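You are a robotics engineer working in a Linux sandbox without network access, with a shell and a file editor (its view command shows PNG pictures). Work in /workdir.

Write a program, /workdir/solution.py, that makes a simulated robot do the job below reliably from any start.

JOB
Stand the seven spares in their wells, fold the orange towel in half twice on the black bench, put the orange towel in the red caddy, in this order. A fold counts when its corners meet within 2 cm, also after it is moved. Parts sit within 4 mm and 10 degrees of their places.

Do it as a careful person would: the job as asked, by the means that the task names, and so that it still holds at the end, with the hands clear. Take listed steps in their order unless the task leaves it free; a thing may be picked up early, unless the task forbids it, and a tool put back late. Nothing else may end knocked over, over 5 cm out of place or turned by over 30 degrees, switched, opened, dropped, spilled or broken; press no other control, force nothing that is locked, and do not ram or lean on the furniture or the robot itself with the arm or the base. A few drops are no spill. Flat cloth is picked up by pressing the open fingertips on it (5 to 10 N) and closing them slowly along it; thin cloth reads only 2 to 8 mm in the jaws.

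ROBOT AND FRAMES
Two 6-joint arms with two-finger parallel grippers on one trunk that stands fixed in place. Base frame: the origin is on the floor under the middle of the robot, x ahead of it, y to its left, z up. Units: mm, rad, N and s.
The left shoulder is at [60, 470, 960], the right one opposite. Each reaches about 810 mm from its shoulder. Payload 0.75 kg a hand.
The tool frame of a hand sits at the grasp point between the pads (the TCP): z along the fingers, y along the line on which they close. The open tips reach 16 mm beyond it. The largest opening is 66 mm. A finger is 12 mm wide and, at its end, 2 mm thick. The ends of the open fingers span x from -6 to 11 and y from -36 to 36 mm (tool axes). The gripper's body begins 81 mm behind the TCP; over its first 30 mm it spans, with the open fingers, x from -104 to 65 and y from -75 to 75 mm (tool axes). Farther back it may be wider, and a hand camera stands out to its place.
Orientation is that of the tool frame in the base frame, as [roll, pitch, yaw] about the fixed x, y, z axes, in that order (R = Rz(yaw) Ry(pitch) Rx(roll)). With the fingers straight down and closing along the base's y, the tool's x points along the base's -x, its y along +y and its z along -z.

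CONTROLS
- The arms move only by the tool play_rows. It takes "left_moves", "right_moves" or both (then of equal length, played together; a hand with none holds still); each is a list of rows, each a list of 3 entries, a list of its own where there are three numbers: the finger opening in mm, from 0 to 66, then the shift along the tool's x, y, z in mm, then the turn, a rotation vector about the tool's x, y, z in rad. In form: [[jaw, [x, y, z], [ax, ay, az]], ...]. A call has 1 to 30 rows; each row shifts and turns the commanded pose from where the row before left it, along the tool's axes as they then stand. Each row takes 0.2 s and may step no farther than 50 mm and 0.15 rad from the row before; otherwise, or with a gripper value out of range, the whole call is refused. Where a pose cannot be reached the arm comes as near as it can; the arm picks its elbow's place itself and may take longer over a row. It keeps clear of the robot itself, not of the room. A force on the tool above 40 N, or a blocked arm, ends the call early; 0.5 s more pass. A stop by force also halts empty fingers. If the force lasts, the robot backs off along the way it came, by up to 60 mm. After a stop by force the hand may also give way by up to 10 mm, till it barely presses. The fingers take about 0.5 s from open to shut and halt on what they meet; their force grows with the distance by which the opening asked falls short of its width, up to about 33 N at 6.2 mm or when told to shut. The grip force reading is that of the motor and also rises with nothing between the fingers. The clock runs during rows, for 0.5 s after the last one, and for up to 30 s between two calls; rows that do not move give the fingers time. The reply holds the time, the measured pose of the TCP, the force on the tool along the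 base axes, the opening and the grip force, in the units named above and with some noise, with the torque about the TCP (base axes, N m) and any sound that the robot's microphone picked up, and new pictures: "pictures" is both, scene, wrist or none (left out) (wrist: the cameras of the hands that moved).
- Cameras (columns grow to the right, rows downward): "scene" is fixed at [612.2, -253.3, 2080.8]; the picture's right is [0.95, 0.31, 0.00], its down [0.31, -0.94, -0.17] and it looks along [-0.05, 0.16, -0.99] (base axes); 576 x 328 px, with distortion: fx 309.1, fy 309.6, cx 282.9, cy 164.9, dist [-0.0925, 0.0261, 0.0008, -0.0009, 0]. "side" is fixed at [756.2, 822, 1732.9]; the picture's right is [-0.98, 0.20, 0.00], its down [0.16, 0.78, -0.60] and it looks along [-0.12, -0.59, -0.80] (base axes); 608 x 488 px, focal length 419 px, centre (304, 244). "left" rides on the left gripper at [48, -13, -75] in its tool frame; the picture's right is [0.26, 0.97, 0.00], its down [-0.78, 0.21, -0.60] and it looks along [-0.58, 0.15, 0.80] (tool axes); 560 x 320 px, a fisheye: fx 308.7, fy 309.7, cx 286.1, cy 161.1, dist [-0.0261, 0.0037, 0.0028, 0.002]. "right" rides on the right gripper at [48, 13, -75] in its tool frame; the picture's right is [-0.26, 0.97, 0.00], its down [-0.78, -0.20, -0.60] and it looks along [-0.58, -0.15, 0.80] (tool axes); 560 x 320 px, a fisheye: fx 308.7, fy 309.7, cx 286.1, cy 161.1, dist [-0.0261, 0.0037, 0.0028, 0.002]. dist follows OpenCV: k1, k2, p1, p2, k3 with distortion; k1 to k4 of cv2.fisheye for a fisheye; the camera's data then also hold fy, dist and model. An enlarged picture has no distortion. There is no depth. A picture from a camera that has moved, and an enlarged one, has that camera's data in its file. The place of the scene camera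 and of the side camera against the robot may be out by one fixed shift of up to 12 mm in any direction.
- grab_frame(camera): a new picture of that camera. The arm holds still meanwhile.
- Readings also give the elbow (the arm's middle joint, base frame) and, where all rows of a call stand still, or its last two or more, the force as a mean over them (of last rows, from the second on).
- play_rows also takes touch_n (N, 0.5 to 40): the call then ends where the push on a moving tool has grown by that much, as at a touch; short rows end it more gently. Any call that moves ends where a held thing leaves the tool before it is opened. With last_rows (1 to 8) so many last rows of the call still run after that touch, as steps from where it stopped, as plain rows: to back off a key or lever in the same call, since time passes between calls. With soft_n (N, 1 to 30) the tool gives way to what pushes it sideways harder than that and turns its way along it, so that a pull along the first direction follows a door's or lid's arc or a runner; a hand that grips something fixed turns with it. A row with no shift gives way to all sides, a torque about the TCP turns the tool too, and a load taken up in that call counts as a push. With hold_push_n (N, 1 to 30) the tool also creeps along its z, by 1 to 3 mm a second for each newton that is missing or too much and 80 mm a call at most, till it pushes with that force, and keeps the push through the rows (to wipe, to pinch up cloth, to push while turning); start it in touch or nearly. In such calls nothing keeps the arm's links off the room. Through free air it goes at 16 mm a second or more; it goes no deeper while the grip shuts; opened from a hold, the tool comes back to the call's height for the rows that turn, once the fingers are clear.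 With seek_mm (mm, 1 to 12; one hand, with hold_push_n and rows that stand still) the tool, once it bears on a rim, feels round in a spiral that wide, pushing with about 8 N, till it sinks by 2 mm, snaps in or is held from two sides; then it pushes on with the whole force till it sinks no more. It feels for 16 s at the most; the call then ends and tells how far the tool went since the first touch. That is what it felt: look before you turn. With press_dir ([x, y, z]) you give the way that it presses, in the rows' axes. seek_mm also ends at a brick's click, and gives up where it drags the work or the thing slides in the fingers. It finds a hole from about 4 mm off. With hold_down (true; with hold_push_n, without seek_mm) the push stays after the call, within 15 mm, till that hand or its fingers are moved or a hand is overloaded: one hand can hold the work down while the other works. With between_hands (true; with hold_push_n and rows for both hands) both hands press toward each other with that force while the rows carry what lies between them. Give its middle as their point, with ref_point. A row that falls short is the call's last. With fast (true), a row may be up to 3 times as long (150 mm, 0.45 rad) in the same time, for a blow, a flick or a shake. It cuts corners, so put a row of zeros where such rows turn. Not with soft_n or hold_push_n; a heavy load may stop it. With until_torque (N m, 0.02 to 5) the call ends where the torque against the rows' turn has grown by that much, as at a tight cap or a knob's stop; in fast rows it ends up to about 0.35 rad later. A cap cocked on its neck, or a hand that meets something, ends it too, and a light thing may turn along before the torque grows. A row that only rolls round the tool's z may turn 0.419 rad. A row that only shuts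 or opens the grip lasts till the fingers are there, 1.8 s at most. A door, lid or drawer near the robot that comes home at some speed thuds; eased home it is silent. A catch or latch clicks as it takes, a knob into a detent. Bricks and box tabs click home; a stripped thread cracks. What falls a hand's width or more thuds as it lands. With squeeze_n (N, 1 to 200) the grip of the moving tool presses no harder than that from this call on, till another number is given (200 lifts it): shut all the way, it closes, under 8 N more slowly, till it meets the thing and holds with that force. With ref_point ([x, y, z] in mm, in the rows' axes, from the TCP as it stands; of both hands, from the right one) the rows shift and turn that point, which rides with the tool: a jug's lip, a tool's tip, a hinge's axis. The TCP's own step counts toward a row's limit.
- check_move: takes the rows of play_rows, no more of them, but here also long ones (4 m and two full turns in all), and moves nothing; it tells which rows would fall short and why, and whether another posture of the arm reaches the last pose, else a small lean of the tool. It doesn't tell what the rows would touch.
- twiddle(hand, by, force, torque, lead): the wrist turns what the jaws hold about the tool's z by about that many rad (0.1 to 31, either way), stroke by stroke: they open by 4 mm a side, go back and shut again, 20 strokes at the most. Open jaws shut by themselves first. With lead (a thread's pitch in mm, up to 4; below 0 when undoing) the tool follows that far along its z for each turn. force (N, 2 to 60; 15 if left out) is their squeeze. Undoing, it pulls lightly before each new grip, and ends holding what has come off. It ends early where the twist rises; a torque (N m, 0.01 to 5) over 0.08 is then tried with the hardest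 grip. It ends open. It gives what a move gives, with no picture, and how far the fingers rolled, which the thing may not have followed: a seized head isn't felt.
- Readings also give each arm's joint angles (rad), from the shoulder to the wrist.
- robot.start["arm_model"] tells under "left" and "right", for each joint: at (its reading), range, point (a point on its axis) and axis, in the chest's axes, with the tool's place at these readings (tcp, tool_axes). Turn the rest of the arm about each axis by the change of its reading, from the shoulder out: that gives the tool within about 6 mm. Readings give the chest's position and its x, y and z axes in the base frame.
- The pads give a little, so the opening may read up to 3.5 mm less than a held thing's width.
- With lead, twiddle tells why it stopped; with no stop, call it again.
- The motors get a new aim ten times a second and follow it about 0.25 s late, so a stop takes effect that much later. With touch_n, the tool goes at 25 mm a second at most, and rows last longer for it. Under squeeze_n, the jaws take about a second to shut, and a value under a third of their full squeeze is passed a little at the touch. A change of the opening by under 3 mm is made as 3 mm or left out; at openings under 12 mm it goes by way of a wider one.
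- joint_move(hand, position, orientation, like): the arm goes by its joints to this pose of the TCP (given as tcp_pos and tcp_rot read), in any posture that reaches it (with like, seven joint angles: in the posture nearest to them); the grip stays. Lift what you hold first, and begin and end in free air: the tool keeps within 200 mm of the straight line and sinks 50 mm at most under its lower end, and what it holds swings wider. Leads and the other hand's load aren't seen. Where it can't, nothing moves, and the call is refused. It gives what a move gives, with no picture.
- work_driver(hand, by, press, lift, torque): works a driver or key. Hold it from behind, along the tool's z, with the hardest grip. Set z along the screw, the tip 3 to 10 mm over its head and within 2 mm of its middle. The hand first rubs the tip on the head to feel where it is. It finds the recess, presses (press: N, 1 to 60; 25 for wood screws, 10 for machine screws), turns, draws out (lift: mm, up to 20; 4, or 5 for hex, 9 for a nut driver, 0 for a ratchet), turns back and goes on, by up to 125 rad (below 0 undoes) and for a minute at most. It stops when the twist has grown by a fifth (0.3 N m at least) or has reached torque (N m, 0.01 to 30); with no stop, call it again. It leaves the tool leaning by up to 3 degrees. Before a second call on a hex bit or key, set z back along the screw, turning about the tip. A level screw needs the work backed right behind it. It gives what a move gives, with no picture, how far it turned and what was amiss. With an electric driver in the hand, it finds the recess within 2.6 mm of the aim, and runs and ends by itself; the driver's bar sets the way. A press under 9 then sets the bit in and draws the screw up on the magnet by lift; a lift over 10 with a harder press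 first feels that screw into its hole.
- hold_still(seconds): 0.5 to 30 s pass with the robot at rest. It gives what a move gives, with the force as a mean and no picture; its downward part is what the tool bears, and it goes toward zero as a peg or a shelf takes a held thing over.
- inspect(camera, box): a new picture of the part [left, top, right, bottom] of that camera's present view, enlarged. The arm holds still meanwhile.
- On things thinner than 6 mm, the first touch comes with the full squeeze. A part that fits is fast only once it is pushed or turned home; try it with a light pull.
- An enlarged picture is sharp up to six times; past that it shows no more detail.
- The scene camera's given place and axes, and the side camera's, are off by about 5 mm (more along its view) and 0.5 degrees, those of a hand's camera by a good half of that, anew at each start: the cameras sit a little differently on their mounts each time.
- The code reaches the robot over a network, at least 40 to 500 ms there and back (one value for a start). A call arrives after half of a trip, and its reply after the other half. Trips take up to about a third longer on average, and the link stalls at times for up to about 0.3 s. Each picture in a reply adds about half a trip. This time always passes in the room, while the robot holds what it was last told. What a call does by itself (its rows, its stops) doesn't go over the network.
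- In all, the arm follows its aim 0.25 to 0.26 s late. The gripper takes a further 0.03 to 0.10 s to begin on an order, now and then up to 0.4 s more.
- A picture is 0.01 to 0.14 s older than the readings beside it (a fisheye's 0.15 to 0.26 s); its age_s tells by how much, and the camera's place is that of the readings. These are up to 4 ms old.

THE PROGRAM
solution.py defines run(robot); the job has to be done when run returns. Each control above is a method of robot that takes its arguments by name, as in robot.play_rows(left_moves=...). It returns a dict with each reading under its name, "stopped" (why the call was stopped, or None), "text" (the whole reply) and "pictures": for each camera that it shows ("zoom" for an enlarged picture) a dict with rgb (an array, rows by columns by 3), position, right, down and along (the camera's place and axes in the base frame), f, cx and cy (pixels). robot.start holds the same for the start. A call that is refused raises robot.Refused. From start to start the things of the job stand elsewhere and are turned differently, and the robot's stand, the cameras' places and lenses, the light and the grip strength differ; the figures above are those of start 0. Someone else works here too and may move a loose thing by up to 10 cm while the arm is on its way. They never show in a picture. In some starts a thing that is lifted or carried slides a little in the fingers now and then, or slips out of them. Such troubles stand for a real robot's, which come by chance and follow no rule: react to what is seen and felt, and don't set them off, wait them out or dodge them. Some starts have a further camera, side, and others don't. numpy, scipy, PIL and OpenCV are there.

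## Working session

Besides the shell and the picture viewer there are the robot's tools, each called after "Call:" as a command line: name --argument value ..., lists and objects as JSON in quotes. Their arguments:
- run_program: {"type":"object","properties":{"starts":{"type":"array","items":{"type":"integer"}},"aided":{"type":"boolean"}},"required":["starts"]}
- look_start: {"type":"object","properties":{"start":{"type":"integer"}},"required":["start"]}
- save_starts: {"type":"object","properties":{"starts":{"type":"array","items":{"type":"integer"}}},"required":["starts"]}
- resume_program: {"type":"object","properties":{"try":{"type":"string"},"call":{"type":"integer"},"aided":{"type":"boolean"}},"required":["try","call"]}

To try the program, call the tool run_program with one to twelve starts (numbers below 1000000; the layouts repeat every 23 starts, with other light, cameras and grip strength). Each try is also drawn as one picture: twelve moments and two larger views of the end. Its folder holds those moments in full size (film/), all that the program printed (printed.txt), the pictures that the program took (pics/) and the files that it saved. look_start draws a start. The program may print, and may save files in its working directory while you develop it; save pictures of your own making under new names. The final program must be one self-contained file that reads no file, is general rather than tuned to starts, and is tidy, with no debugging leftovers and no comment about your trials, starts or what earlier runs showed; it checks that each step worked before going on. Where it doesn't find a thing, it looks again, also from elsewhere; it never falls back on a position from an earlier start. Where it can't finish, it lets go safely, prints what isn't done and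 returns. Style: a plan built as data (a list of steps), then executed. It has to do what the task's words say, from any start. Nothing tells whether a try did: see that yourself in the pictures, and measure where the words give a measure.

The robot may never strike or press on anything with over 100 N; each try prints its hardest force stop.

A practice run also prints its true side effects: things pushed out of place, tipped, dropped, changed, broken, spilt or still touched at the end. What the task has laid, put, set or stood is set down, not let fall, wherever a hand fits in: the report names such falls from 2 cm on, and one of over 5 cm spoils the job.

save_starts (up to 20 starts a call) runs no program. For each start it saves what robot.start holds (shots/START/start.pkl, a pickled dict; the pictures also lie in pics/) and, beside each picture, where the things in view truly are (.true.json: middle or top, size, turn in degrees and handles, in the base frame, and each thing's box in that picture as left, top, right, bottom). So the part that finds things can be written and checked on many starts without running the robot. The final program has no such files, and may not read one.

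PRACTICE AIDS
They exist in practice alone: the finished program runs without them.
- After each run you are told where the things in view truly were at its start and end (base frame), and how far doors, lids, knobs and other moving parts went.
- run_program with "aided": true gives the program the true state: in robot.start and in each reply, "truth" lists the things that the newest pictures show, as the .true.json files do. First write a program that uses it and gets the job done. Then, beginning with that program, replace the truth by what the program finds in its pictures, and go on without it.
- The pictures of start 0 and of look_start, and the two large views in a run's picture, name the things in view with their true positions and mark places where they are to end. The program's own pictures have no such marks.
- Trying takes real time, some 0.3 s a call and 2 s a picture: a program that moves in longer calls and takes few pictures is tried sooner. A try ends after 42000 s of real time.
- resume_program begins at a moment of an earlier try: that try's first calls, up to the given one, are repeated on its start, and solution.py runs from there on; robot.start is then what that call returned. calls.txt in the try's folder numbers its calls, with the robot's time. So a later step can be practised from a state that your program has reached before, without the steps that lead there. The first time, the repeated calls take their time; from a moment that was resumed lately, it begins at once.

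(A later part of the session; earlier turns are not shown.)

```bash
cd /workdir && cat src/86_handling.py
```

```text
# ---------------------------------------------------------------- handling the spares

OVER_ALL = 135.0  # height of the grasp point at which the fingertips pass over any spare


def nearest_twin(shape, pose, like):
    """Of the poses in which the spare looks the same, the one turned most like another."""
    if shape.round:
        local = pose.R.T @ like.R
        return pose * Pose(R=about_z(math.atan2(local[1, 0] - local[0, 1], local[0, 0] + local[1, 1])))
    return max(twins(shape, pose), key=lambda twin: np.trace(twin.R.T @ like.R))


def travel(work, arm, tool):
    """Takes the hand, with the spare that it may hold, over everything in its way to a pose."""
    rig, boxes, start = work.rig, hand_boxes(arm.width), arm.goal
    rig.park(*[other for other in rig.arms if other is not arm])
    points, lowest = obstacles(work, work.held and work.hop.name), work.bench + OVER_ALL
    if work.held:
        load = work.held(SPARES[work.hop.name].spots[0])
        boxes, lowest = np.concatenate([boxes, [[load.min(axis=0), load.max(axis=0)]]]), min(start.p[2], tool.p[2])
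    for height in lowest + np.arange(0, 200, 10):
        ends = [arm.raised(end, max(height - end.p[2], 0)) for end in (start, tool)]
        polars = np.linspace(arm.polar(ends[0]), arm.polar(ends[1]), 30)
        if all(clearance(work, arm, arm.from_polar(polar), boxes, points) > 20 for polar in polars):
            break
    speed, sinks = 110.0 if work.held else 200.0, ends[1].p[2] > tool.p[2] + 3
    if ends[0].p[2] > start.p[2] + 3:
        rig.line(arm, ends[0], speed, rest=0)
    rig.swing(arm, ends[1] if sinks else tool, speed, rest=0 if sinks else 2)
    if sinks:
        rig.line(arm, tool, 0.7 * speed, rest=2)


def rise(work, arm):
    """Lifts a hand clear of everything on the bench."""
    if arm.pose.p[2] < work.bench + OVER_ALL - 10:
        work.rig.line(arm, arm.raised(arm.pose, work.bench + OVER_ALL - arm.pose.p[2]), 100.0)


def viewpoint(work, arm, tool, target):
    """A pose above all spares, turned about like the tool, from which the hand's camera sees the target well."""
    boxes, points = hand_boxes(OPEN), obstacles(work)
    facing = heading(np.cross(tool.R[:, 1], UP))
    pitch = np.clip(math.asin(tool.R[:, 2] @ level(facing)), -0.4, 0.4)
    for facing, pitch in ((facing, pitch), (facing, pitch - 0.25), (heading(arm.outward(target)), 0.0),
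                          (heading(arm.outward(target)), 0.55)):
        R = hand_axes(facing, level(facing) * pitch)
        camera, sight = R @ (arm.mount.p * [1, 0, 1]), R @ [-0.4, 0, 1]
        pose = Pose(target - camera + sight * (work.bench + OVER_ALL + camera[2] - target[2]) / sight[2], R)
        if arm.ease(pose) > 0 and clearance(work, arm, pose, boxes, points) > 10:
            break
    return pose


def sight_spare(work, arm, name, reach):
    """Looks with the hand's camera for a spare round the place where it is expected; returns its fit or None."""
    shape, pose, view = SPARES[name], work.spares[name], work.rig.look(arm)
    fits = [refit_spare(view, shape, pose, min(reach / 4, 4))]
    for enough, stances in ((0.45, ["standing"]), (0.45 if name in work.handled else LIKELY, FALLEN)):
        if not likeliest(fits, enough):
            fits += search_spare(work, view, name, places_near(work, shape.middle(pose), reach), stances)
    best = likeliest(fits, 0.85 * LIKELY)
    tag(what="sight", name=name, fit=best and (best.pose.p, best.pose.R))
    note("sight", name, len(fits), best and (best.likeness, best.share, best.pose.minus(pose) * [1, 1, 1, 57, 57, 57]))
    if best:
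        work.spares[name] = nearest_twin(shape, best.pose, pose)
    return best


def check_hold(work, view):
    """Finds how the spare sits in the fingers, in which it may have slid, and marks what it hides of the picture."""
    tool, shape = work.hop.arm.pose, SPARES[work.hop.name]
    fits = []
    for slide, tilt in itertools.product((0, 6, 12), (0, -0.12, 0.12)):
        anchor = (tool * Pose(R=turn([0, tilt, 0])) * work.held).shifted(-UP * slide)
        freedom = carried(anchor.p - tool.p) @ in_axes(tool.R) @ np.diag([2.0, 1.5, 1.5, 0.015, 0.035, 0.03])
        fits.append(fit_spare(view, shape, anchor, freedom))
    best = likeliest(fits, 1.2 * fits[0].likeness + 0.03) or fits[0]
    note("hold", fits.index(best), best.likeness, best.share, (tool.inverse() * best.pose).minus(work.held) * [1, 1, 1, 57, 57, 57])
    tag(what="held", name=work.hop.name, fit=(best.pose.p, best.pose.R))
    if best.likeness > 0.12:
        work.held = tool.inverse() * best.pose
    outline = cv2.convexHull(np.round(view.pixels(best.pose(shape.creases[0]))).astype(np.int32))
    cv2.polylines(cv2.fillConvexPoly(view.hidden, outline, 1), [outline], True, 1, 5)


def sight_grasp(work):
    """Looks at the spare that is to be taken and returns the hand's pose for that."""
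    _, arm, name, grasp, start, _ = work.hop
    if not sight_spare(work, arm, name, 24):
        work.false_places.append((name, SPARES[name].middle(work.spares.pop(name))))
        raise Mishap(f"the {name} isn't where it was seen")
    tool = work.spares[name] * grasp
    if length(tool.minus(start * grasp) * [1, 1, 1, 50, 50, 50]) > 20 or arm.ease(tool) < -0.06:
        raise Mishap(f"the {name} lies otherwise than it seemed")
    return tool


def just_over(work, tool):
    """The pose over a grasp at which the fingertips clear the spare."""
    name = work.hop.name
    return work.hop.arm.raised(tool, SPARES[name].top(work.spares[name]) + 28 - tool.p[2])


def pick_up(work, hop):
    """Looks at the spare from close by, takes it and lifts it a little."""
    rig, arm, name, shape = work.rig, hop.arm, hop.name, SPARES[hop.name]
    work.hop, work.spares[name], arm.jaw = hop, hop.start, jaw_for(shape, hop.grasp)
    travel(work, arm, viewpoint(work, arm, hop.start * hop.grasp, shape.middle(hop.start)))
    tool = sight_grasp(work)
    travel(work, arm, just_over(work, tool))
    if tool.R[2, 0] > -0.25:
        tool = sight_grasp(work)
    rig.follow({arm: arm.swing_to(just_over(work, tool), tool)}, 60.0)
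    rig.settle({arm: tool}, 2.0, 2)
    note("at", arm.pose.minus(tool) * [1, 1, 1, 57, 57, 57])
    work.handled.add(name)
    rig.grip([arm], 0.0, squeeze_n=25 if shape.round else 14)
    note("shut", arm.width, rig.reply[arm.name + "_grasp_force"], arm.pose.minus(tool) * [1, 1, 1, 57, 57, 57])
    if not 2 < arm.width < width_in(shape, hop.grasp) + 4:
        raise Mishap(f"the fingers missed the {name}")
    grasp = work.spares[name].inverse() * arm.pose
    square = Pose(R=about_z(0 if shape.round else -wrap(heading(grasp.R[:, 1]), math.pi / 2)))
    work.held, arm.least_width = (square * grasp).inverse(), min(0.5 * arm.width, 12)
    work.held.p[1] -= work.held(UP * grasp.p[2])[1]
    rig.line(arm, arm.raised(tool, 32), 80.0, rest=2)
    check_hold(work, rig.look(arm))


def let_go(work):
    """Opens the fingers round a spare that rests, and lifts them clear of it."""
    rig, arm, name, shape = work.rig, work.hop.arm, work.hop.name, SPARES[work.hop.name]
    work.spares[name], work.held, tool = arm.pose * work.held, None, arm.pose
    rig.grip([arm], jaw_for(shape, work.hop.grasp), 2)
    rig.line(arm, just_over(work, tool), 70.0, rest=0)
    travel(work, arm, viewpoint(work, arm, tool, shape.middle(work.spares[name])))


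def misplacement(work, place):
    """How far the held spare is from this pose."""
    return (work.hop.arm.pose * work.held).minus(place)


def carry_over(work, place, height):
    """Takes the held spare to this height over a place and looks whether it can be put there as it is held."""
    arm, name = work.hop.arm, work.hop.name
    travel(work, arm, arm.raised(place * work.held.inverse(), height))
    view = work.rig.look(arm)
    check_hold(work, view)
    tool = place * work.held.inverse()
    if arm.ease(tool) < -0.06 or clearance(work, arm, tool, hand_boxes(arm.width), obstacles(work, name)) < -4:
        raise Mishap(f"the {name} slid in the fingers")
    return view


def steer(work, place, height, speed):
    """Moves the held spare to a height over a place."""
    arm = work.hop.arm
    foot = (arm.goal * work.held).nudged(-misplacement(work, place)).shifted(UP * height)
    work.rig.line(arm, foot * work.held.inverse(), speed, rest=2)
    note("steer", height, misplacement(work, place) * [1, 1, 1, 57, 57, 57], arm.force)


def inch(work, aside, drop):
    """Lowers the held spare and swings its foot aside from the wrist, whose joints stick least."""
    arm, goal = work.hop.arm, work.hop.arm.goal
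    wrist = Pose(goal(-UP * arm.link.hand))
    lever = goal(work.held.p) - wrist.p
    swing = np.cross(UP, aside) / lever[2]
    pose = wrist * Pose(R=turn(swing)) * wrist.inverse() * goal
    work.rig.line(arm, pose.shifted(-UP * (drop + np.cross(swing, lever)[2])), 30.0, rest=0, touching=True)


def feel_in(work, place):
    """Lowers the held spare in small steps, keeping it over a well; tells whether its foot passed the rim."""
    arm, free = work.hop.arm, work.hop.arm.force[2]
    for step in range(14):
        error = misplacement(work, place)[:3]
        note("inch", error, arm.force)
        if error[2] < WELL_DEPTH - 5:
            return True
        if arm.force[2] > free + 5:
            return False
        aligned = length(error[:2]) < 0.7 + 0.1 * step or abs(error[2] - WELL_DEPTH - 1) > 3.5
        inch(work, -0.8 * at_height(error, 0) * (error[2] > WELL_DEPTH - 2), 2.5 * aligned)
    return False


def set_down(work, place):
    """Carries the held spare to a free place and lets it go once it bears."""
    rig, arm, name = work.rig, work.hop.arm, work.hop.name
    carry_over(work, place, 30)
    steer(work, place, 6, 50.0)
    rig.press(arm, 2.5, 7)
    note("down", misplacement(work, place) * [1, 1, 1, 57, 57, 57], arm.force)
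    let_go(work)
    fit = sight_spare(work, arm, name, 70)
    if not fit or abs(fit.pose.R[2, 2] - place.R[2, 2]) > 0.5:
        work.bad_spots.append(place.p)


def sight_well(work, view, near):
    """The held spare's pose in its well, as this picture shows the rack."""
    fit = Fit(view, caddy_edges, work.caddy, work.survey.freedom(view, work.caddy.p, work.caddy_key, loose(1, 1, 0.5)))
    tag(caddy=(fit.pose.p, fit.pose.R))
    note("well", fit.score, fit.share, fit.strain, fit.pose(well_mouth(work.hop.name)) - work.caddy(well_mouth(work.hop.name)))
    if fit.score < 0.2:
        raise Mishap("the caddy isn't where it was seen")
    return nearest_twin(SPARES[work.hop.name], seat_of(fit.pose, work.hop.name), near)


def insert(work):
    """Carries the held spare to its well, feels it in and lets it go once it stands on the well's floor."""
    rig, arm, name = work.rig, work.hop.arm, work.hop.name
    place = sight_well(work, carry_over(work, work.hop.goal, WELL_DEPTH + 26), work.hop.goal)
    for attempt in range(12):
        steer(work, place, WELL_DEPTH + 8, 40.0)
        view = rig.look(arm)
        check_hold(work, view)
        place = sight_well(work, view, place)
        if feel_in(work, place.shifted(0.7 * math.sqrt(max(attempt - 1, 0)) * level(2.4 * attempt))):
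            inch(work, np.zeros(3), misplacement(work, place)[2] - 8)
            rig.press(arm, 3, 7)
            note("in", attempt, misplacement(work, place) * [1, 1, 1, 57, 57, 57], arm.force)
            if misplacement(work, place)[2] < 7:
                let_go(work)
                confirm_seat(work, rig.look(arm), name)
                return
        rig.line(arm, arm.pose.shifted(UP * (WELL_DEPTH + 18 - misplacement(work, place)[2])), 50.0)
    raise Mishap(f"the {name} didn't go into its well")


def confirm_seat(work, view, name):
    """Notes whether a picture shows the spare upright and all the way down in its well."""
    seat = seat_of(work.caddy, name)
    fit = fit_spare(view, SPARES[name].in_well(), seat, loose(1.5, 1.5, 1.5, 0.025, 0.04))
    good = fit.likeness > 0.8 * LIKELY and fit.strain < 4.5
    tag(what="seat", name=name, fit=(fit.pose.p, fit.pose.R))
    note("seat", name, good, fit.likeness, fit.share, fit.strain, fit.pose.minus(seat) * [1, 1, 1, 57, 57, 57])
    if good:
        work.seated.add(name)
        work.spares[name] = seat
    else:
        work.seated.discard(name)
    return good


def free_hands(work):
    """Puts a held spare down, opens the hands and lifts them clear."""
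    if work.held and work.hop.arm.least_width:
        _, arm, name, _, start, _ = work.hop
        spot, boxes, points = free_spot(work, name, [arm], 450), hand_boxes(OPEN), obstacles(work, name)
        place = Pose(spot.p + start.p - on_surfaces(work, start.p), start.R)
        turned = [place.nudged(np.append(np.zeros(5), angle)) for angle in np.radians(range(0, 360, 15))]
        set_down(work, min(turned, key=lambda pose: awkwardness(work, arm, pose * work.held.inverse(), boxes, points)))
    work.held = None
    for arm in work.arms:
        if arm.jaw < arm.width + 3:
            work.rig.grip([arm], min(max(arm.width + 2 * FINGER_GAP, 30), OPEN), 2)
        rise(work, arm)


def seat_spare(work, name):
    """Brings a spare to its well, by as many carries as that takes."""
    for _ in range(8):
        take_stock(work)
        if name not in work.spares:
            search_from_hands(work, name)
        if name in work.seated:
            return
        queue = sorted(set(work.spares) - work.seated, key=lambda other: length(work.spares[other].p - work.spares[name].p))
        hop = next(filter(None, (next_hop(work, other) for other in queue)), None)
        if not hop:
            raise Unfinished(f"no hand can get at the {name}")
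        note("HOP", hop.name, hop.arm.name, hop.cost, hop.start, hop.goal, hop.grasp)
        pick_up(work, hop)
        if length(hop.goal.p - seat_of(work.caddy, hop.name).p) < 1:
            insert(work)
        else:
            set_down(work, hop.goal)
        if name in work.seated:
            return
    raise Mishap(f"the {name} isn't in its well yet")
```

```bash
cd /workdir && cat dev/x_towel.py dev/x8.py dev/y2.py dev/lib.py dev/ed.py dev/t30.py dev/t31.py dev/t22.py; ls runs | tail -30
```

```text
def xreach(arm,p,closing,extra=0.06):
    out=arm.outward(p); b=heading(out); f=b+wrap(closing+math.pi/2-b,math.pi)
    return xreachf(arm,p,f,extra)
def xreachf(arm,p,f,extra=0.06,pitch_only=True):
    out=arm.outward(p); d=level(f) if pitch_only else out
    for t in np.arange(0,1.4,.005):
        T=Pose(p,hand_axes(f,d*t))
        if arm.ease(T)>extra: return T
    raise Unfinished('reach %s'%p)
def xtowel(w,label='',side=True):
    r=w.rig.robot
    w.rig.zoom(np.array(w.tw['centre']),margin=getattr(w,'mg',230)); t=truths(LOG[-1][2]).get('orange towel') or w.tw; w.tw=t; tag(what='show')
    if side: xzoom(r,'side',w.rig.lenses['side'],t['centre'],getattr(w,'mg',230)*.8); tag(what='show'); t=w.tw=truths(LOG[-1][2]).get('orange towel') or t
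    c=np.array(t['own_corners']); note(label,(c-[0,0,w.bench]).astype(int).tolist(),'top',t['top_z']-w.bench,{k:v for k,v in t.items() if k not in('own_corners','corners','name','centre','top_z','box')}); return c
def close_up(w,p,rad=70): xzoom(w.rig.robot,'side',w.rig.lenses['side'],p,rad); tag(what='show')
def st(w,arm,label): note(label,arm.name,arm.pose.p-[0,0,w.bench],'goal',arm.goal.p-[0,0,w.bench],'F',arm.force,'w',arm.width,w.rig.reply['stopped'] or '')
def tipz(T,jaw): return T([[x,y*(jaw/2+1),16.5] for x in(-5,5) for y in(-1,1)])[:,2].min()
def ontip(T,z,jaw=0):
    tip=T([0,0,15]); T=T.shifted(at_height(T.p-tip,0)); return T.shifted(UP*(z-tipz(T,jaw)))
def xpinch(w,goals,jaw=40,push=7,show=True):
    rig=w.rig; arms=list(goals)
    for a in arms: a.jaw=jaw
    rig.follow({a:a.swing_to(a.raised(T,150)) for a,T in goals.items()})
    rig.follow({a:a.line_to(T.shifted(UP*25)) for a,T in goals.items()})
    rig.follow({a:a.line_to(T.shifted(UP*3)) for a,T in goals.items()},50,touching=True)
    rig.play({a:[None]*8 for a in arms},hold_push_n=push,squeeze_n=200)
    for a in arms: st(w,a,'press')
    jaws=list(np.linspace(jaw,0,10))+[0,0]
    for _ in range(6):
        js=[j for j in jaws if j<max(a.width for a in arms)]
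        if not rig.play({a:[None]*len(js) for a in arms},js,hold_push_n=push): break
    for a in arms: st(w,a,'closed')
def fix011(w):
    for a in w.arms:
        a.sag=np.array([0.011,0.075,0.0105]); a.doubt=np.diag([0,0,0,0,0,0,0.002,0.005,0.001])**2; a.forget_aim()
    w.tw={'centre':[422,80,749]}
def xlay(w,A,F,hang,B,d,lead=40,show=True):
    """lift from A (dict of points), lay so that pinch ends at B moving along d"""
    rig=w.rig; z0=w.bench+20
    def T(a,p,h): return xreachf(a,at_height(p,z0+h),F[a])
    rig.follow({a:a.line_to(T(a,A[a],30)) for a in A},60)
    rig.follow({a:a.line_to(T(a,A[a],hang+10)) for a in A},100)
    for a in A: st(w,a,'up')
    S={a:B[a]-d*(hang+lead) for a in A}
    rig.follow({a:a.line_to(T(a,S[a],hang)) for a in A},100)
    if show: xtowel(w,'hang')
    rig.follow({a:a.line_to(T(a,(S[a]+B[a])/2,hang/2)) for a in A},80)
    if show: xtowel(w,'half')
    rig.follow({a:a.line_to(T(a,B[a],6)) for a in A},80,touching=True)
    for a in A: st(w,a,'end')
    if show: close_up(w,list(A)[0].pose.p,110)
    rig.grip(list(A),45); rig.follow({a:a.line_to(a.goal.shifted(UP*130+d*20)) for a in A},100); rig.park(*A)
def H(tip,f,pitch=0,roll=0,off=0):
    """tip = point at tool (0,off,16.5); roll>0 swings tips to the left of facing"""
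    R=turn(level(f)*roll)@hand_axes(f,level(f)*pitch)
    return Pose(np.array(tip,float)-R@[0,off,16.5]+UP*5*abs(math.sin(pitch)),R)
def via(*P):
    def p(s):
        i=min(int(s*(len(P)-1)),len(P)-2); return P[i].toward(P[i+1],s*(len(P)-1)-i)
    return p
def least_pitch(arm,fn):
    for t in np.arange(0,1.0,.03):
        P=fn(t)
        if arm.ease(*P)>0.05: note('pitch',arm.name,t*57); return P
    raise Unfinished('reach %s %s'%(arm.name,[(round(arm.ease(p),2),arm.link.inverse(p).round(2).tolist()) for p in fn(0.1) if arm.ease(p)<.05]))
def go(w,P,idx,speed=90,**k): return w.rig.follow({a:via(a.goal,*[P[a][i] for i in idx]) for a in P},speed,**k)
def xfold1(w,inset=45,jaw=36):
    rig=w.rig; L,R=w.arms; b=w.bench
    c=xtowel(w,'start',False); tag(what=None)
    u=unit(at_height(c[1]+c[2]-c[0]-c[3],0)); v=np.cross(UP,u)
    A={L:(c[2]+c[3])/2-v*inset,R:(c[0]+c[1])/2+v*inset}; half=length(A[L]-A[R])/2
    U,V=w.caddy.R[:,0],w.caddy.R[:,1]; m=w.caddy([-15,395,0]); m=m+V*max(10-m[1],0); P={}
    for a,sg in((L,1),(R,-1)):
        f0,f1=heading(-sg*v),heading(-sg*V); B=m+V*sg*(half+2)
        def fn(t):
            ro=-sg*next((x for x in np.arange(.6,0,-.05) if a.ease(H(B+U*25+UP*25,f1,t,-sg*x))>.06),0); w.ro=ro
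            return [H(at_height(A[a],b+4),f0,t),H(at_height(A[a],b+35),f0,t),H(at_height(A[a],b+170)+v*sg*3,f0,t),
                H(B-U*175+UP*155,f1,t),H(B-U*90+UP*70,f1,t,ro/2),H(B-U*22+UP*14,f1,t,ro),H(B+UP*8,f1,t,ro),H(B+U*25+UP*25,f1,t,ro),H(B+U*25+UP*150,f1,t)]
        P[a]=least_pitch(a,fn); note('pitch roll',w.ro)
    xpinch(w,{a:P[a][0] for a in P},jaw,show=False)
    go(w,P,[1],60); go(w,P,[2]); go(w,P,[3]); go(w,P,[4,5,6],touching=True); rig.grip([L,R],20); go(w,P,[7,8]); rig.park(L,R)
    w.tw['centre']=m-U*60; c=xtowel(w,'fold1'); checkpoint(w); return c
def xscoop(w,a,e,d,f,depth=27,jaw=60,ro=.8,push=2,speed=20):
    """e edge point, d direction into cloth, f facing"""
    rig=w.rig; sg=np.sign(np.cross(level(f),d)[2]); a.jaw=jaw
    S=lambda s,z,off=jaw/2+1: H(e+d*s+UP*z,f,0,sg*ro,-sg*off)
    rig.swing(a,S(-15,150)); rig.line(a,S(-15,14)); rig.line(a,S(-15,4),40)
    dn=lambda:(-a.aim.R[2]).tolist()
    rig.play({a:[None]*6},hold_push_n=push,press_dir=dn()); st(w,a,'down'); note(a.pose([0,-sg*(jaw/2+1),16.5])-e)
    err=S(depth,0).p-a.pose.p; err[2]=0
    rig.line(a,a.goal.shifted(err),speed,touching=True,pictures='wrist',hold_push_n=push,press_dir=dn()); tag(what='show'); st(w,a,'in'); note(a.pose([0,-sg*(jaw/2+1),16.5])-e)
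    g=a.goal; js=np.linspace(jaw,0,9)[1:]; end=H(e+d*(depth+8)+UP*12,f,0,sg*.75,-sg*3)
    rig.play({a:[a.command(g.toward(end,min(1,(jaw-j)/(jaw-6)))) for j in js]+[None]*2},list(js)+[0,0],squeeze_n=200,pictures='wrist'); tag(what='show'); st(w,a,'shut')
def xfold2(w,inset=50,far=20,lean=0.0,high=False):
    rig=w.rig; L,R=w.arms; b=w.bench; c=np.array(w.tw['own_corners'])
    v=unit(at_height(c[2]+c[3]-c[0]-c[1],0)); u=np.cross(v,UP); f=heading(u); w.v=v
    e=at_height((c[2]+c[3])/2+u*inset,b); xscoop(w,L,e,-v,f,30,66,.9,2,60)
    end=at_height((c[0]+c[1])/2+u*inset,b); drag=max(350-w.caddy.inverse()(end)[1],far-end[1])
    rig.line(L,H(e-v*15+UP*20,f,0,-.7),50)
    if high:
        n=end+v*drag; P=[H(e-v*40+UP*200,f,0,-.3),H(n+v*90+UP*385,f,0,-.3),H(n+v*60+UP*350,f,0,-.3),H(n+v*290+UP*120,f,0,0)]; note('pitch ease',L.ease(*P)); go(w,{L:P},[0,1]); close_up(w,n+UP*200,220); go(w,{L:P},[2,3])
    else: rig.line(L,H(e+v*(drag-27)+UP*20,f,0,-.7),100)
    w.tw['centre']=end+v*(drag+150); c=xtowel(w,'dragged',False)
    end=at_height((c[0]+c[1])/2+u*inset,b)
    ro=next((x for x in np.arange(lean,0,-.05) if L.ease(H(end-v*5+UP*25,f,0,x))>0.03),0)
    P=[H(end+v*290+UP*100,f,0,-.3*(not high)),H(end+v*200+UP*175,f),H(end+v*110+UP*100,f,0,ro/2),H(end+v*45+UP*40,f,0,ro),H(end+v*31+UP*20,f,0,ro)]; note('pitch ease',ro,L.ease(*P))
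    go(w,{L:P},[0,1,2]); go(w,{L:P},[3,4],60,touching=True); close_up(w,end+v*50,100); st(w,L,'end')
    rig.play({L:[L.command(L.goal.shifted(UP*18*math.sin(ro)))]*3},[36]*3); rig.line(L,H(end-v*25+UP*36,f,0,ro/2),40); rig.line(L,H(end+UP*140,f)); rig.park(L)
    w.tw['centre']=end+v*100; w.mg=130; xtowel(w,'fold2'); checkpoint(w)
def xrub(w,a,p,by,f,push=4):
    rig=w.rig; a.jaw=0; P=least_pitch(a,lambda t:[H(p+UP*z,f,t) for z in(120,30,12)])
    rig.swing(a,P[0]); go(w,{a:P},[1,2],80); dn=lambda:(-a.aim.R[2]).tolist()
    rig.play({a:[None]*6},hold_push_n=push,press_dir=dn()); st(w,a,'rub')
    rig.line(a,a.goal.shifted(by),20,touching=True,hold_push_n=push,press_dir=dn()); st(w,a,'rubbed')
    rig.line(a,a.goal.shifted(UP*30),40); rig.line(a,P[0]); rig.park(a)

def xstow(w):
    rig=w.rig; L,R=w.arms; b=w.bench; c=np.array(w.tw['own_corners']); U,V=w.caddy.R[:,0],w.caddy.R[:,1]; v=w.v; u=np.cross(v,UP); f=heading(u)
    e=at_height(c.mean(0)+u*50,b); e=e+v*(np.min((c-e)@v)); xscoop(w,R,e,v,f,32,66,.9,2,60)
    rig.line(R,H(e+v*40+UP*30,f,0,.6),50); rig.line(R,H(e+v*110+UP*150,f,0,.1),80); rig.line(R,H(e+v*110+UP*215,f,0,.1),80);  close_up(w,R.pose.p-UP*90,130)
    F=heading(V); end=w.caddy([25,-36-10,4])
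    rig.follow({R:R.swing_to(H(e+v*40+UP*310,f,0,.2),H(w.caddy([-100,0,310]),F,0,0),H(end-U*135+UP*200,F,0,0))},120); close_up(w,R.pose.p-UP*90,160)
    ro=next(x for x in np.arange(.75,0,-.03) if R.ease(H(end+UP*14,F,0,x))>0.03)
    P=[H(end-U*150+UP*155,F,0,0),H(end-U*100+UP*95,F,0,ro/2),H(end-U*30+UP*35,F,0,ro),H(end+UP*14,F,0,ro)]; note('pitch ease',ro,R.ease(*P))
    go(w,{R:P},[0,1],70);close_up(w,end-U*50,130); go(w,{R:P},[2,3],70,touching=True); close_up(w,end-U*50,130); st(w,R,'end')
    rig.play({R:[R.command(R.goal.shifted(UP*5))]*3},[44]*3); close_up(w,end-U*50,130); rig.line(R,H(end+U*50+UP*30,F,0,ro/3),50); rig.line(R,H(end+U*50+UP*130,F)); rig.park(R)
    w.tw['centre']=end-U*60; c=xtowel(w,'stowed'); note(w.caddy.inverse()(c))
exec(open('/workdir/dev/x_towel.py').read())
def run(robot):
    r=Rec(robot)
    try:
        w=restore(r,'024_start1',316); rig=w.rig; L,R=w.arms; U,V=w.caddy.R[:,0],w.caddy.R[:,1]; b=w.bench
        r.hold_still(seconds=30); c=xtowel(w,'waited',False)
        xrub(w,L,at_height(c[2]+U*22+V*45,b+18),-V*16,heading(-V),2); c=xtowel(w,'rubbed')
        e=at_height(c[3]+U*10,b); P=least_pitch(L,lambda t:[H(e+V*s+UP*z,heading(-V),t) for s,z in((-25,120),(-25,9),(5,9))])
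        rig.swing(L,P[0]); go(w,{L:P},[1],80); go(w,{L:P},[2],20,touching=True); st(w,L,'pushed'); close_up(w,e,60); go(w,{L:P},[1,0],60); rig.park(L); c=xtowel(w,'pushed')
    finally: save()
def run(robot):
    r=Rec(robot); D=[]
    try:
        w=Workplace(r); rig=w.rig; L,R=w.arms; rig.park(L)
        for p in([520,-270,900],[330,-270,900]):
            rig.swing(R,Pose(p,hand_axes(0.2)),rest=3); q=R.link.inverse(R.aim)
            for d in [0,0]+[2]*10+[0,0]+[-2]*18+[0]+[2]*18+[-6]*6+[6]*6+[0]:
                q=q+d/1000; rig.play({R:[q]}); D.append((q,R.q))
    finally: save(); pickle.dump(D,open('steps.pkl','wb'))
import glob,pickle,json,sys,os
sys.path.insert(0,'/workdir/dev')
for _f in sorted(glob.glob('/workdir/src/*.py')): exec(compile(open(_f).read(),_f,'exec'))
from mont import mont
np.set_printoptions(precision=2,suppress=True,linewidth=170)
def dec(p):
    p=dict(p)
    if p['rgb'].ndim<3: p['rgb']=cv2.imdecode(p['rgb'],1)[...,::-1]
    return p
def rundir(run,s=None): return glob.glob(f'/workdir/runs/{int(run):03d}_'+('*' if s is None else f'start{s}'))[0]
def load(run,s=None): return pickle.load(open(rundir(run,s)+'/log.pkl','rb'))
def wr(n,rgb): cv2.imwrite('/workdir/view/'+n,np.ascontiguousarray(rgb[...,::-1]) if rgb.ndim==3 else rgb)
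def rpose(d,h): return Pose(d[h+'_tcp_pos'],Rotation.from_euler('xyz',d[h+'_tcp_rot']).as_matrix())
def truths(L):
    T={}
    for n,k,o in L[:6]:
        for t in o.get('truth',[]): T.setdefault(t['name']+('T' if 'top' in t else ''),t)
    return T
def tcaddy(T):
    c=T['red caddyT']; return Pose(c['top'],about_z(np.radians(c['yaw']+90)))*Pose([0,36,-4])
def draw(v,P,col=(0,255,0),im=None,sc=1):
    if im is None: im=cv2.resize(v.rgb[...,::-1],None,fx=sc,fy=sc,interpolation=cv2.INTER_CUBIC)
    for p in v.pixels(P):
        q=np.round((p+.5)*sc-.5).astype(int)
        if 0<=q[0]<im.shape[1] and 0<=q[1]<im.shape[0]: im[q[1]:q[1]+1+(sc<2),q[0]:q[0]+1+(sc<2)]=col
    return im
def note(*a): print(*a)
TN={'grease pot':'grease pot','descaler bottle':'small descaler bottle','thermostat carton':'yellow thermostat carton','drain valve':'drain valve','anode rod':'anode rod','sealant stick':'sealant stick','lamp carton':'blue lamp carton'}
def tspare(T,n):
    t=T[TN[n]]; return Pose(t['centre'][:2]+[t['foot_top_z'][0]],about_z(np.radians(t['yaw']+90)))
def lview(o):
    v=View(dec(list(o['pictures'].values())[0])); v.pose=Pose(*o['vpose']); v.source=(o['arm'] or 'scene',None,None)
    if o['arm']: v.hidden=finger_shade(v,Pose(*o['tool']).inverse()*v.pose,o['width'],2.5)
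    return v
def shot(s):
    T={}
    for c in('scene','side','left','right'):
        f=f'/workdir/shots/{s}/pics/000_{c}.true.json'
        if os.path.exists(f):
            for t in json.load(open(f))['things']: T.setdefault(t['name']+('T' if 'top' in t else ''),t)
    return pickle.load(open(f'/workdir/shots/{s}/start.pkl','rb')),T
D26=[23,25,26,28,30,31,33,35,36,38]
def otruth(o): return {t['name']+('T' if 'top' in t else ''):t for t in o.get('truth',[])}
def gauge(L):
    """true frame -> program's frame, by the caddy"""
    C=[o for n,k,o in L if 'caddy' in o][0]['caddy']; T=truths(L); t=tcaddy(T); return Pose(C[0]-t.p)
def starts(run): return sorted(int(d.split('start')[-1]) for d in glob.glob(f'/workdir/runs/{int(run):03d}_*'))
def numbered(L):
    n=-1
    for nm,k,o in L:
        n+=nm!='check_move'; yield n,nm,k,o
def crop(v,P,size=160,im=None,pad=50):
    px=v.pixels(P); w=int(min(np.ptp(px,axis=0).max()+pad,400))
    return cv2.resize(cv2.getRectSubPix(v.rgb[...,::-1].copy() if im is None else im,(w,w),tuple(map(float,np.clip((px.max(0)+px.min(0))/2,0,v.size-1)))),(size,size),interpolation=cv2.INTER_AREA)
def mosaics(L):
    grp=[]
    for n,nm,k,o in numbered(L+[('end',{},{})]):
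        if nm=='inspect' and k['camera']=='scene' and o.get('what') in(None,'tile') and o.get('bench'): grp.append(o)
        elif grp:
            T={}
            for g in grp: T.update(otruth(g))
            yield n-1,grp,T; grp=[]
def disc(c,r,step):
    g=np.arange(-r,r+.1,step); return c+np.array([(x,y,0) for x in g for y in g if x*x+y*y<=r*r])
def stance_of(t): return 'standing' if t['tilt']<20 else 'lying' if 70<t['tilt']<110 else 'upside down' if t['tilt']>160 else None
def sub(f,a,b):
    f=find(f); s=open(f).read(); assert s.count(a)==1,(f,a[:80],s.count(a)); open(f,'w').write(s.replace(a,b))
def find(f):
    import glob
    return f if '/' in f else glob.glob('/workdir/src/'+f+'*')[0]
def swap(f,name,new):
    """replace top-level def/class, or 'Class.method'"""
    import ast
    f=find(f); s=open(f).read(); body=ast.parse(s).body
    for part in name.split('.'):
        node=[n for n in body if getattr(n,'name',None)==part][0]; body=node.body
    L=s.split('\n'); a=min([node.lineno]+[d.lineno for d in node.decorator_list])-1; b=node.end_lineno
    if not new:
        while b<len(L)-1 and not L[b].strip(): b+=1
    open(f,'w').write('\n'.join(L[:a]+(new.rstrip('\n').lstrip('\n').split('\n') if new else [])+L[b:]))
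"""true vs best false likeness, overhead full mosaics and hand views"""
from lib import *
from t22 import fake
import time
out=[]
def judge(F,sh,t):
    e=[length((sh.middle(f.pose)-t['centre'])[:2])<16 for f in F]; st=[abs(np.degrees(np.arccos(f.pose.R[2,2]))-t['tilt'])<25 for f in F]
    ok=[f.likeness for f,a,b in zip(F,e,st) if a and b]; ws=[f.likeness for f,a,b in zip(F,e,st) if a and not b]; bad=[f for f,a in zip(F,e) if not a]
    return max(ok,default=0),max(ws,default=0),bad[0] if bad else None
run=int(sys.argv[2])
for s in starts(run)[int(sys.argv[1])::2]:
    L=load(run,s); w,T0=fake(s%23); M=[m for m in mosaics(L) if len(m[1])>10]; seen=set()
    for n,grp,T in M:
        todo=[nm for nm in SPARES if (nm,*T[TN[nm]]['centre']) not in seen and T[TN[nm]]['centre'][1]>-150]
        if not todo: continue
        v=stitched([lview(o) for o in grp]); w.survey['bench'][0]=grp[0]['bench']; P=places_in_reach(w,4.)
        for nm in todo:
            seen.add((nm,*T[TN[nm]]['centre'])); t0=time.time(); st=stance_of(T[TN[nm]]) or 'standing'
            a,b,c=judge(spot_spare(v,SPARES[nm],P,[st],6),SPARES[nm],T[TN[nm]]); out.append(('scene',nm,s,n,a,b,c.likeness if c else 0,c and crop(v,c.pose(SPARES[nm].creases[0]),im=draw(v,c.pose(SPARES[nm].edges(c.pose.inverse()(v.pose.p))[0]))),time.time()-t0))
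    for n,_,k,o in numbered(L):
        if o.get('what')=='sight' and TN[o['name']] in otruth(o):
            nm=o['name']; t=otruth(o)[TN[nm]]; v=lview(o); t0=time.time()
            if not v.holds(v.pixels(t['centre']),20): continue
            a,b,c=judge(spot_spare(v,SPARES[nm],places_near(w,np.array(t['centre']),40),['standing']+FALLEN),SPARES[nm],t); out.append(('hand',nm,s,n,a,b,c.likeness if c else 0,c and crop(v,c.pose(SPARES[nm].creases[0]),im=draw(v,c.pose(SPARES[nm].edges(c.pose.inverse()(v.pose.p))[0]))),time.time()-t0))
pickle.dump(out,open(f'/tmp/ev{sys.argv[1]}.pkl','wb'))
from lib import *
D=sum((pickle.load(open(f'/tmp/ev{i}.pkl','rb')) for i in(0,1)),[])
for cam in('scene','hand'):
  for nm in SPARES:
    d=np.array([x[4:7]+x[8:] for x in D if x[:2]==(cam,nm)]); print(cam,nm[:5],len(d),'true',np.percentile(d[:,0],[0,10,50]),'stance',d[:,1].max().round(2),'false',np.percentile(d[:,2],[50,90,100]),'t %.1f'%d[:,3].mean())
B=[x for x in D if x[4]<max(x[5:7])+.03]; print([(x[0],x[1][:4],*x[2:4],*np.round(x[4:7],2).tolist()) for x in B])
B=[x for x in B if x[7] is not None]
mont([x[7] for x in B][:24],8,'/workdir/view/a.png',labels=['%d:%d %s'%(x[2],x[3],x[1][:4]) for x in B])
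from lib import *
import time,types
def fake(s):
    st,T=shot(s); w=Workplace(types.SimpleNamespace(start=st)); c=tcaddy(T); w.caddy_key=w.survey.new_landmark(c)
    w.top=Outline.rectangle(c*Pose([136,359,0]),BENCH_SIZE); w.towel=Outline.around(np.array(T['orange towel']['corners']),c.R[:,0]); w.roughness=lambda p:0
    w.arms=[a for a in w.rig.arms if w.top.depth(a.link.shoulder)>-700]
    w.spares={n:tspare(T,n) for n in SPARES}; return w,T
if __name__=='__main__':
  for s in map(int,sys.argv[1:]) if sys.argv[1:] else range(23):
    w,T=fake(s); out=''; t=time.time()
    for n in SPARES:
        out+=' | '+n[:3]
        for i in range(4):
            h=next_hop(w,n)
            if not h: out+=' NONE'; w.spares[n]=seat_of(w.caddy,n); break
            out+=' %s%d:%.0f'%(h.arm.name[0],round(np.degrees(np.arccos(-h.grasp.R[2,2]))),h.cost); w.spares[n]=h.goal
            if length(h.goal.p-seat_of(w.caddy,n).p)<1: break
    print(s,'%.0fs'%(time.time()-t),out)
018_start1
019_start1
020_start1
021_start1
022_start1
023_start1
024_start1
025_start1
026_start23
026_start25
026_start26
026_start28
026_start30
026_start31
026_start33
026_start35
026_start36
026_start38
027_start2
028_start1
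028_start2
028_start3
029_start12
029_start13
029_start14
029_start2
029_start5
029_start7
029_start8
029_start9
```

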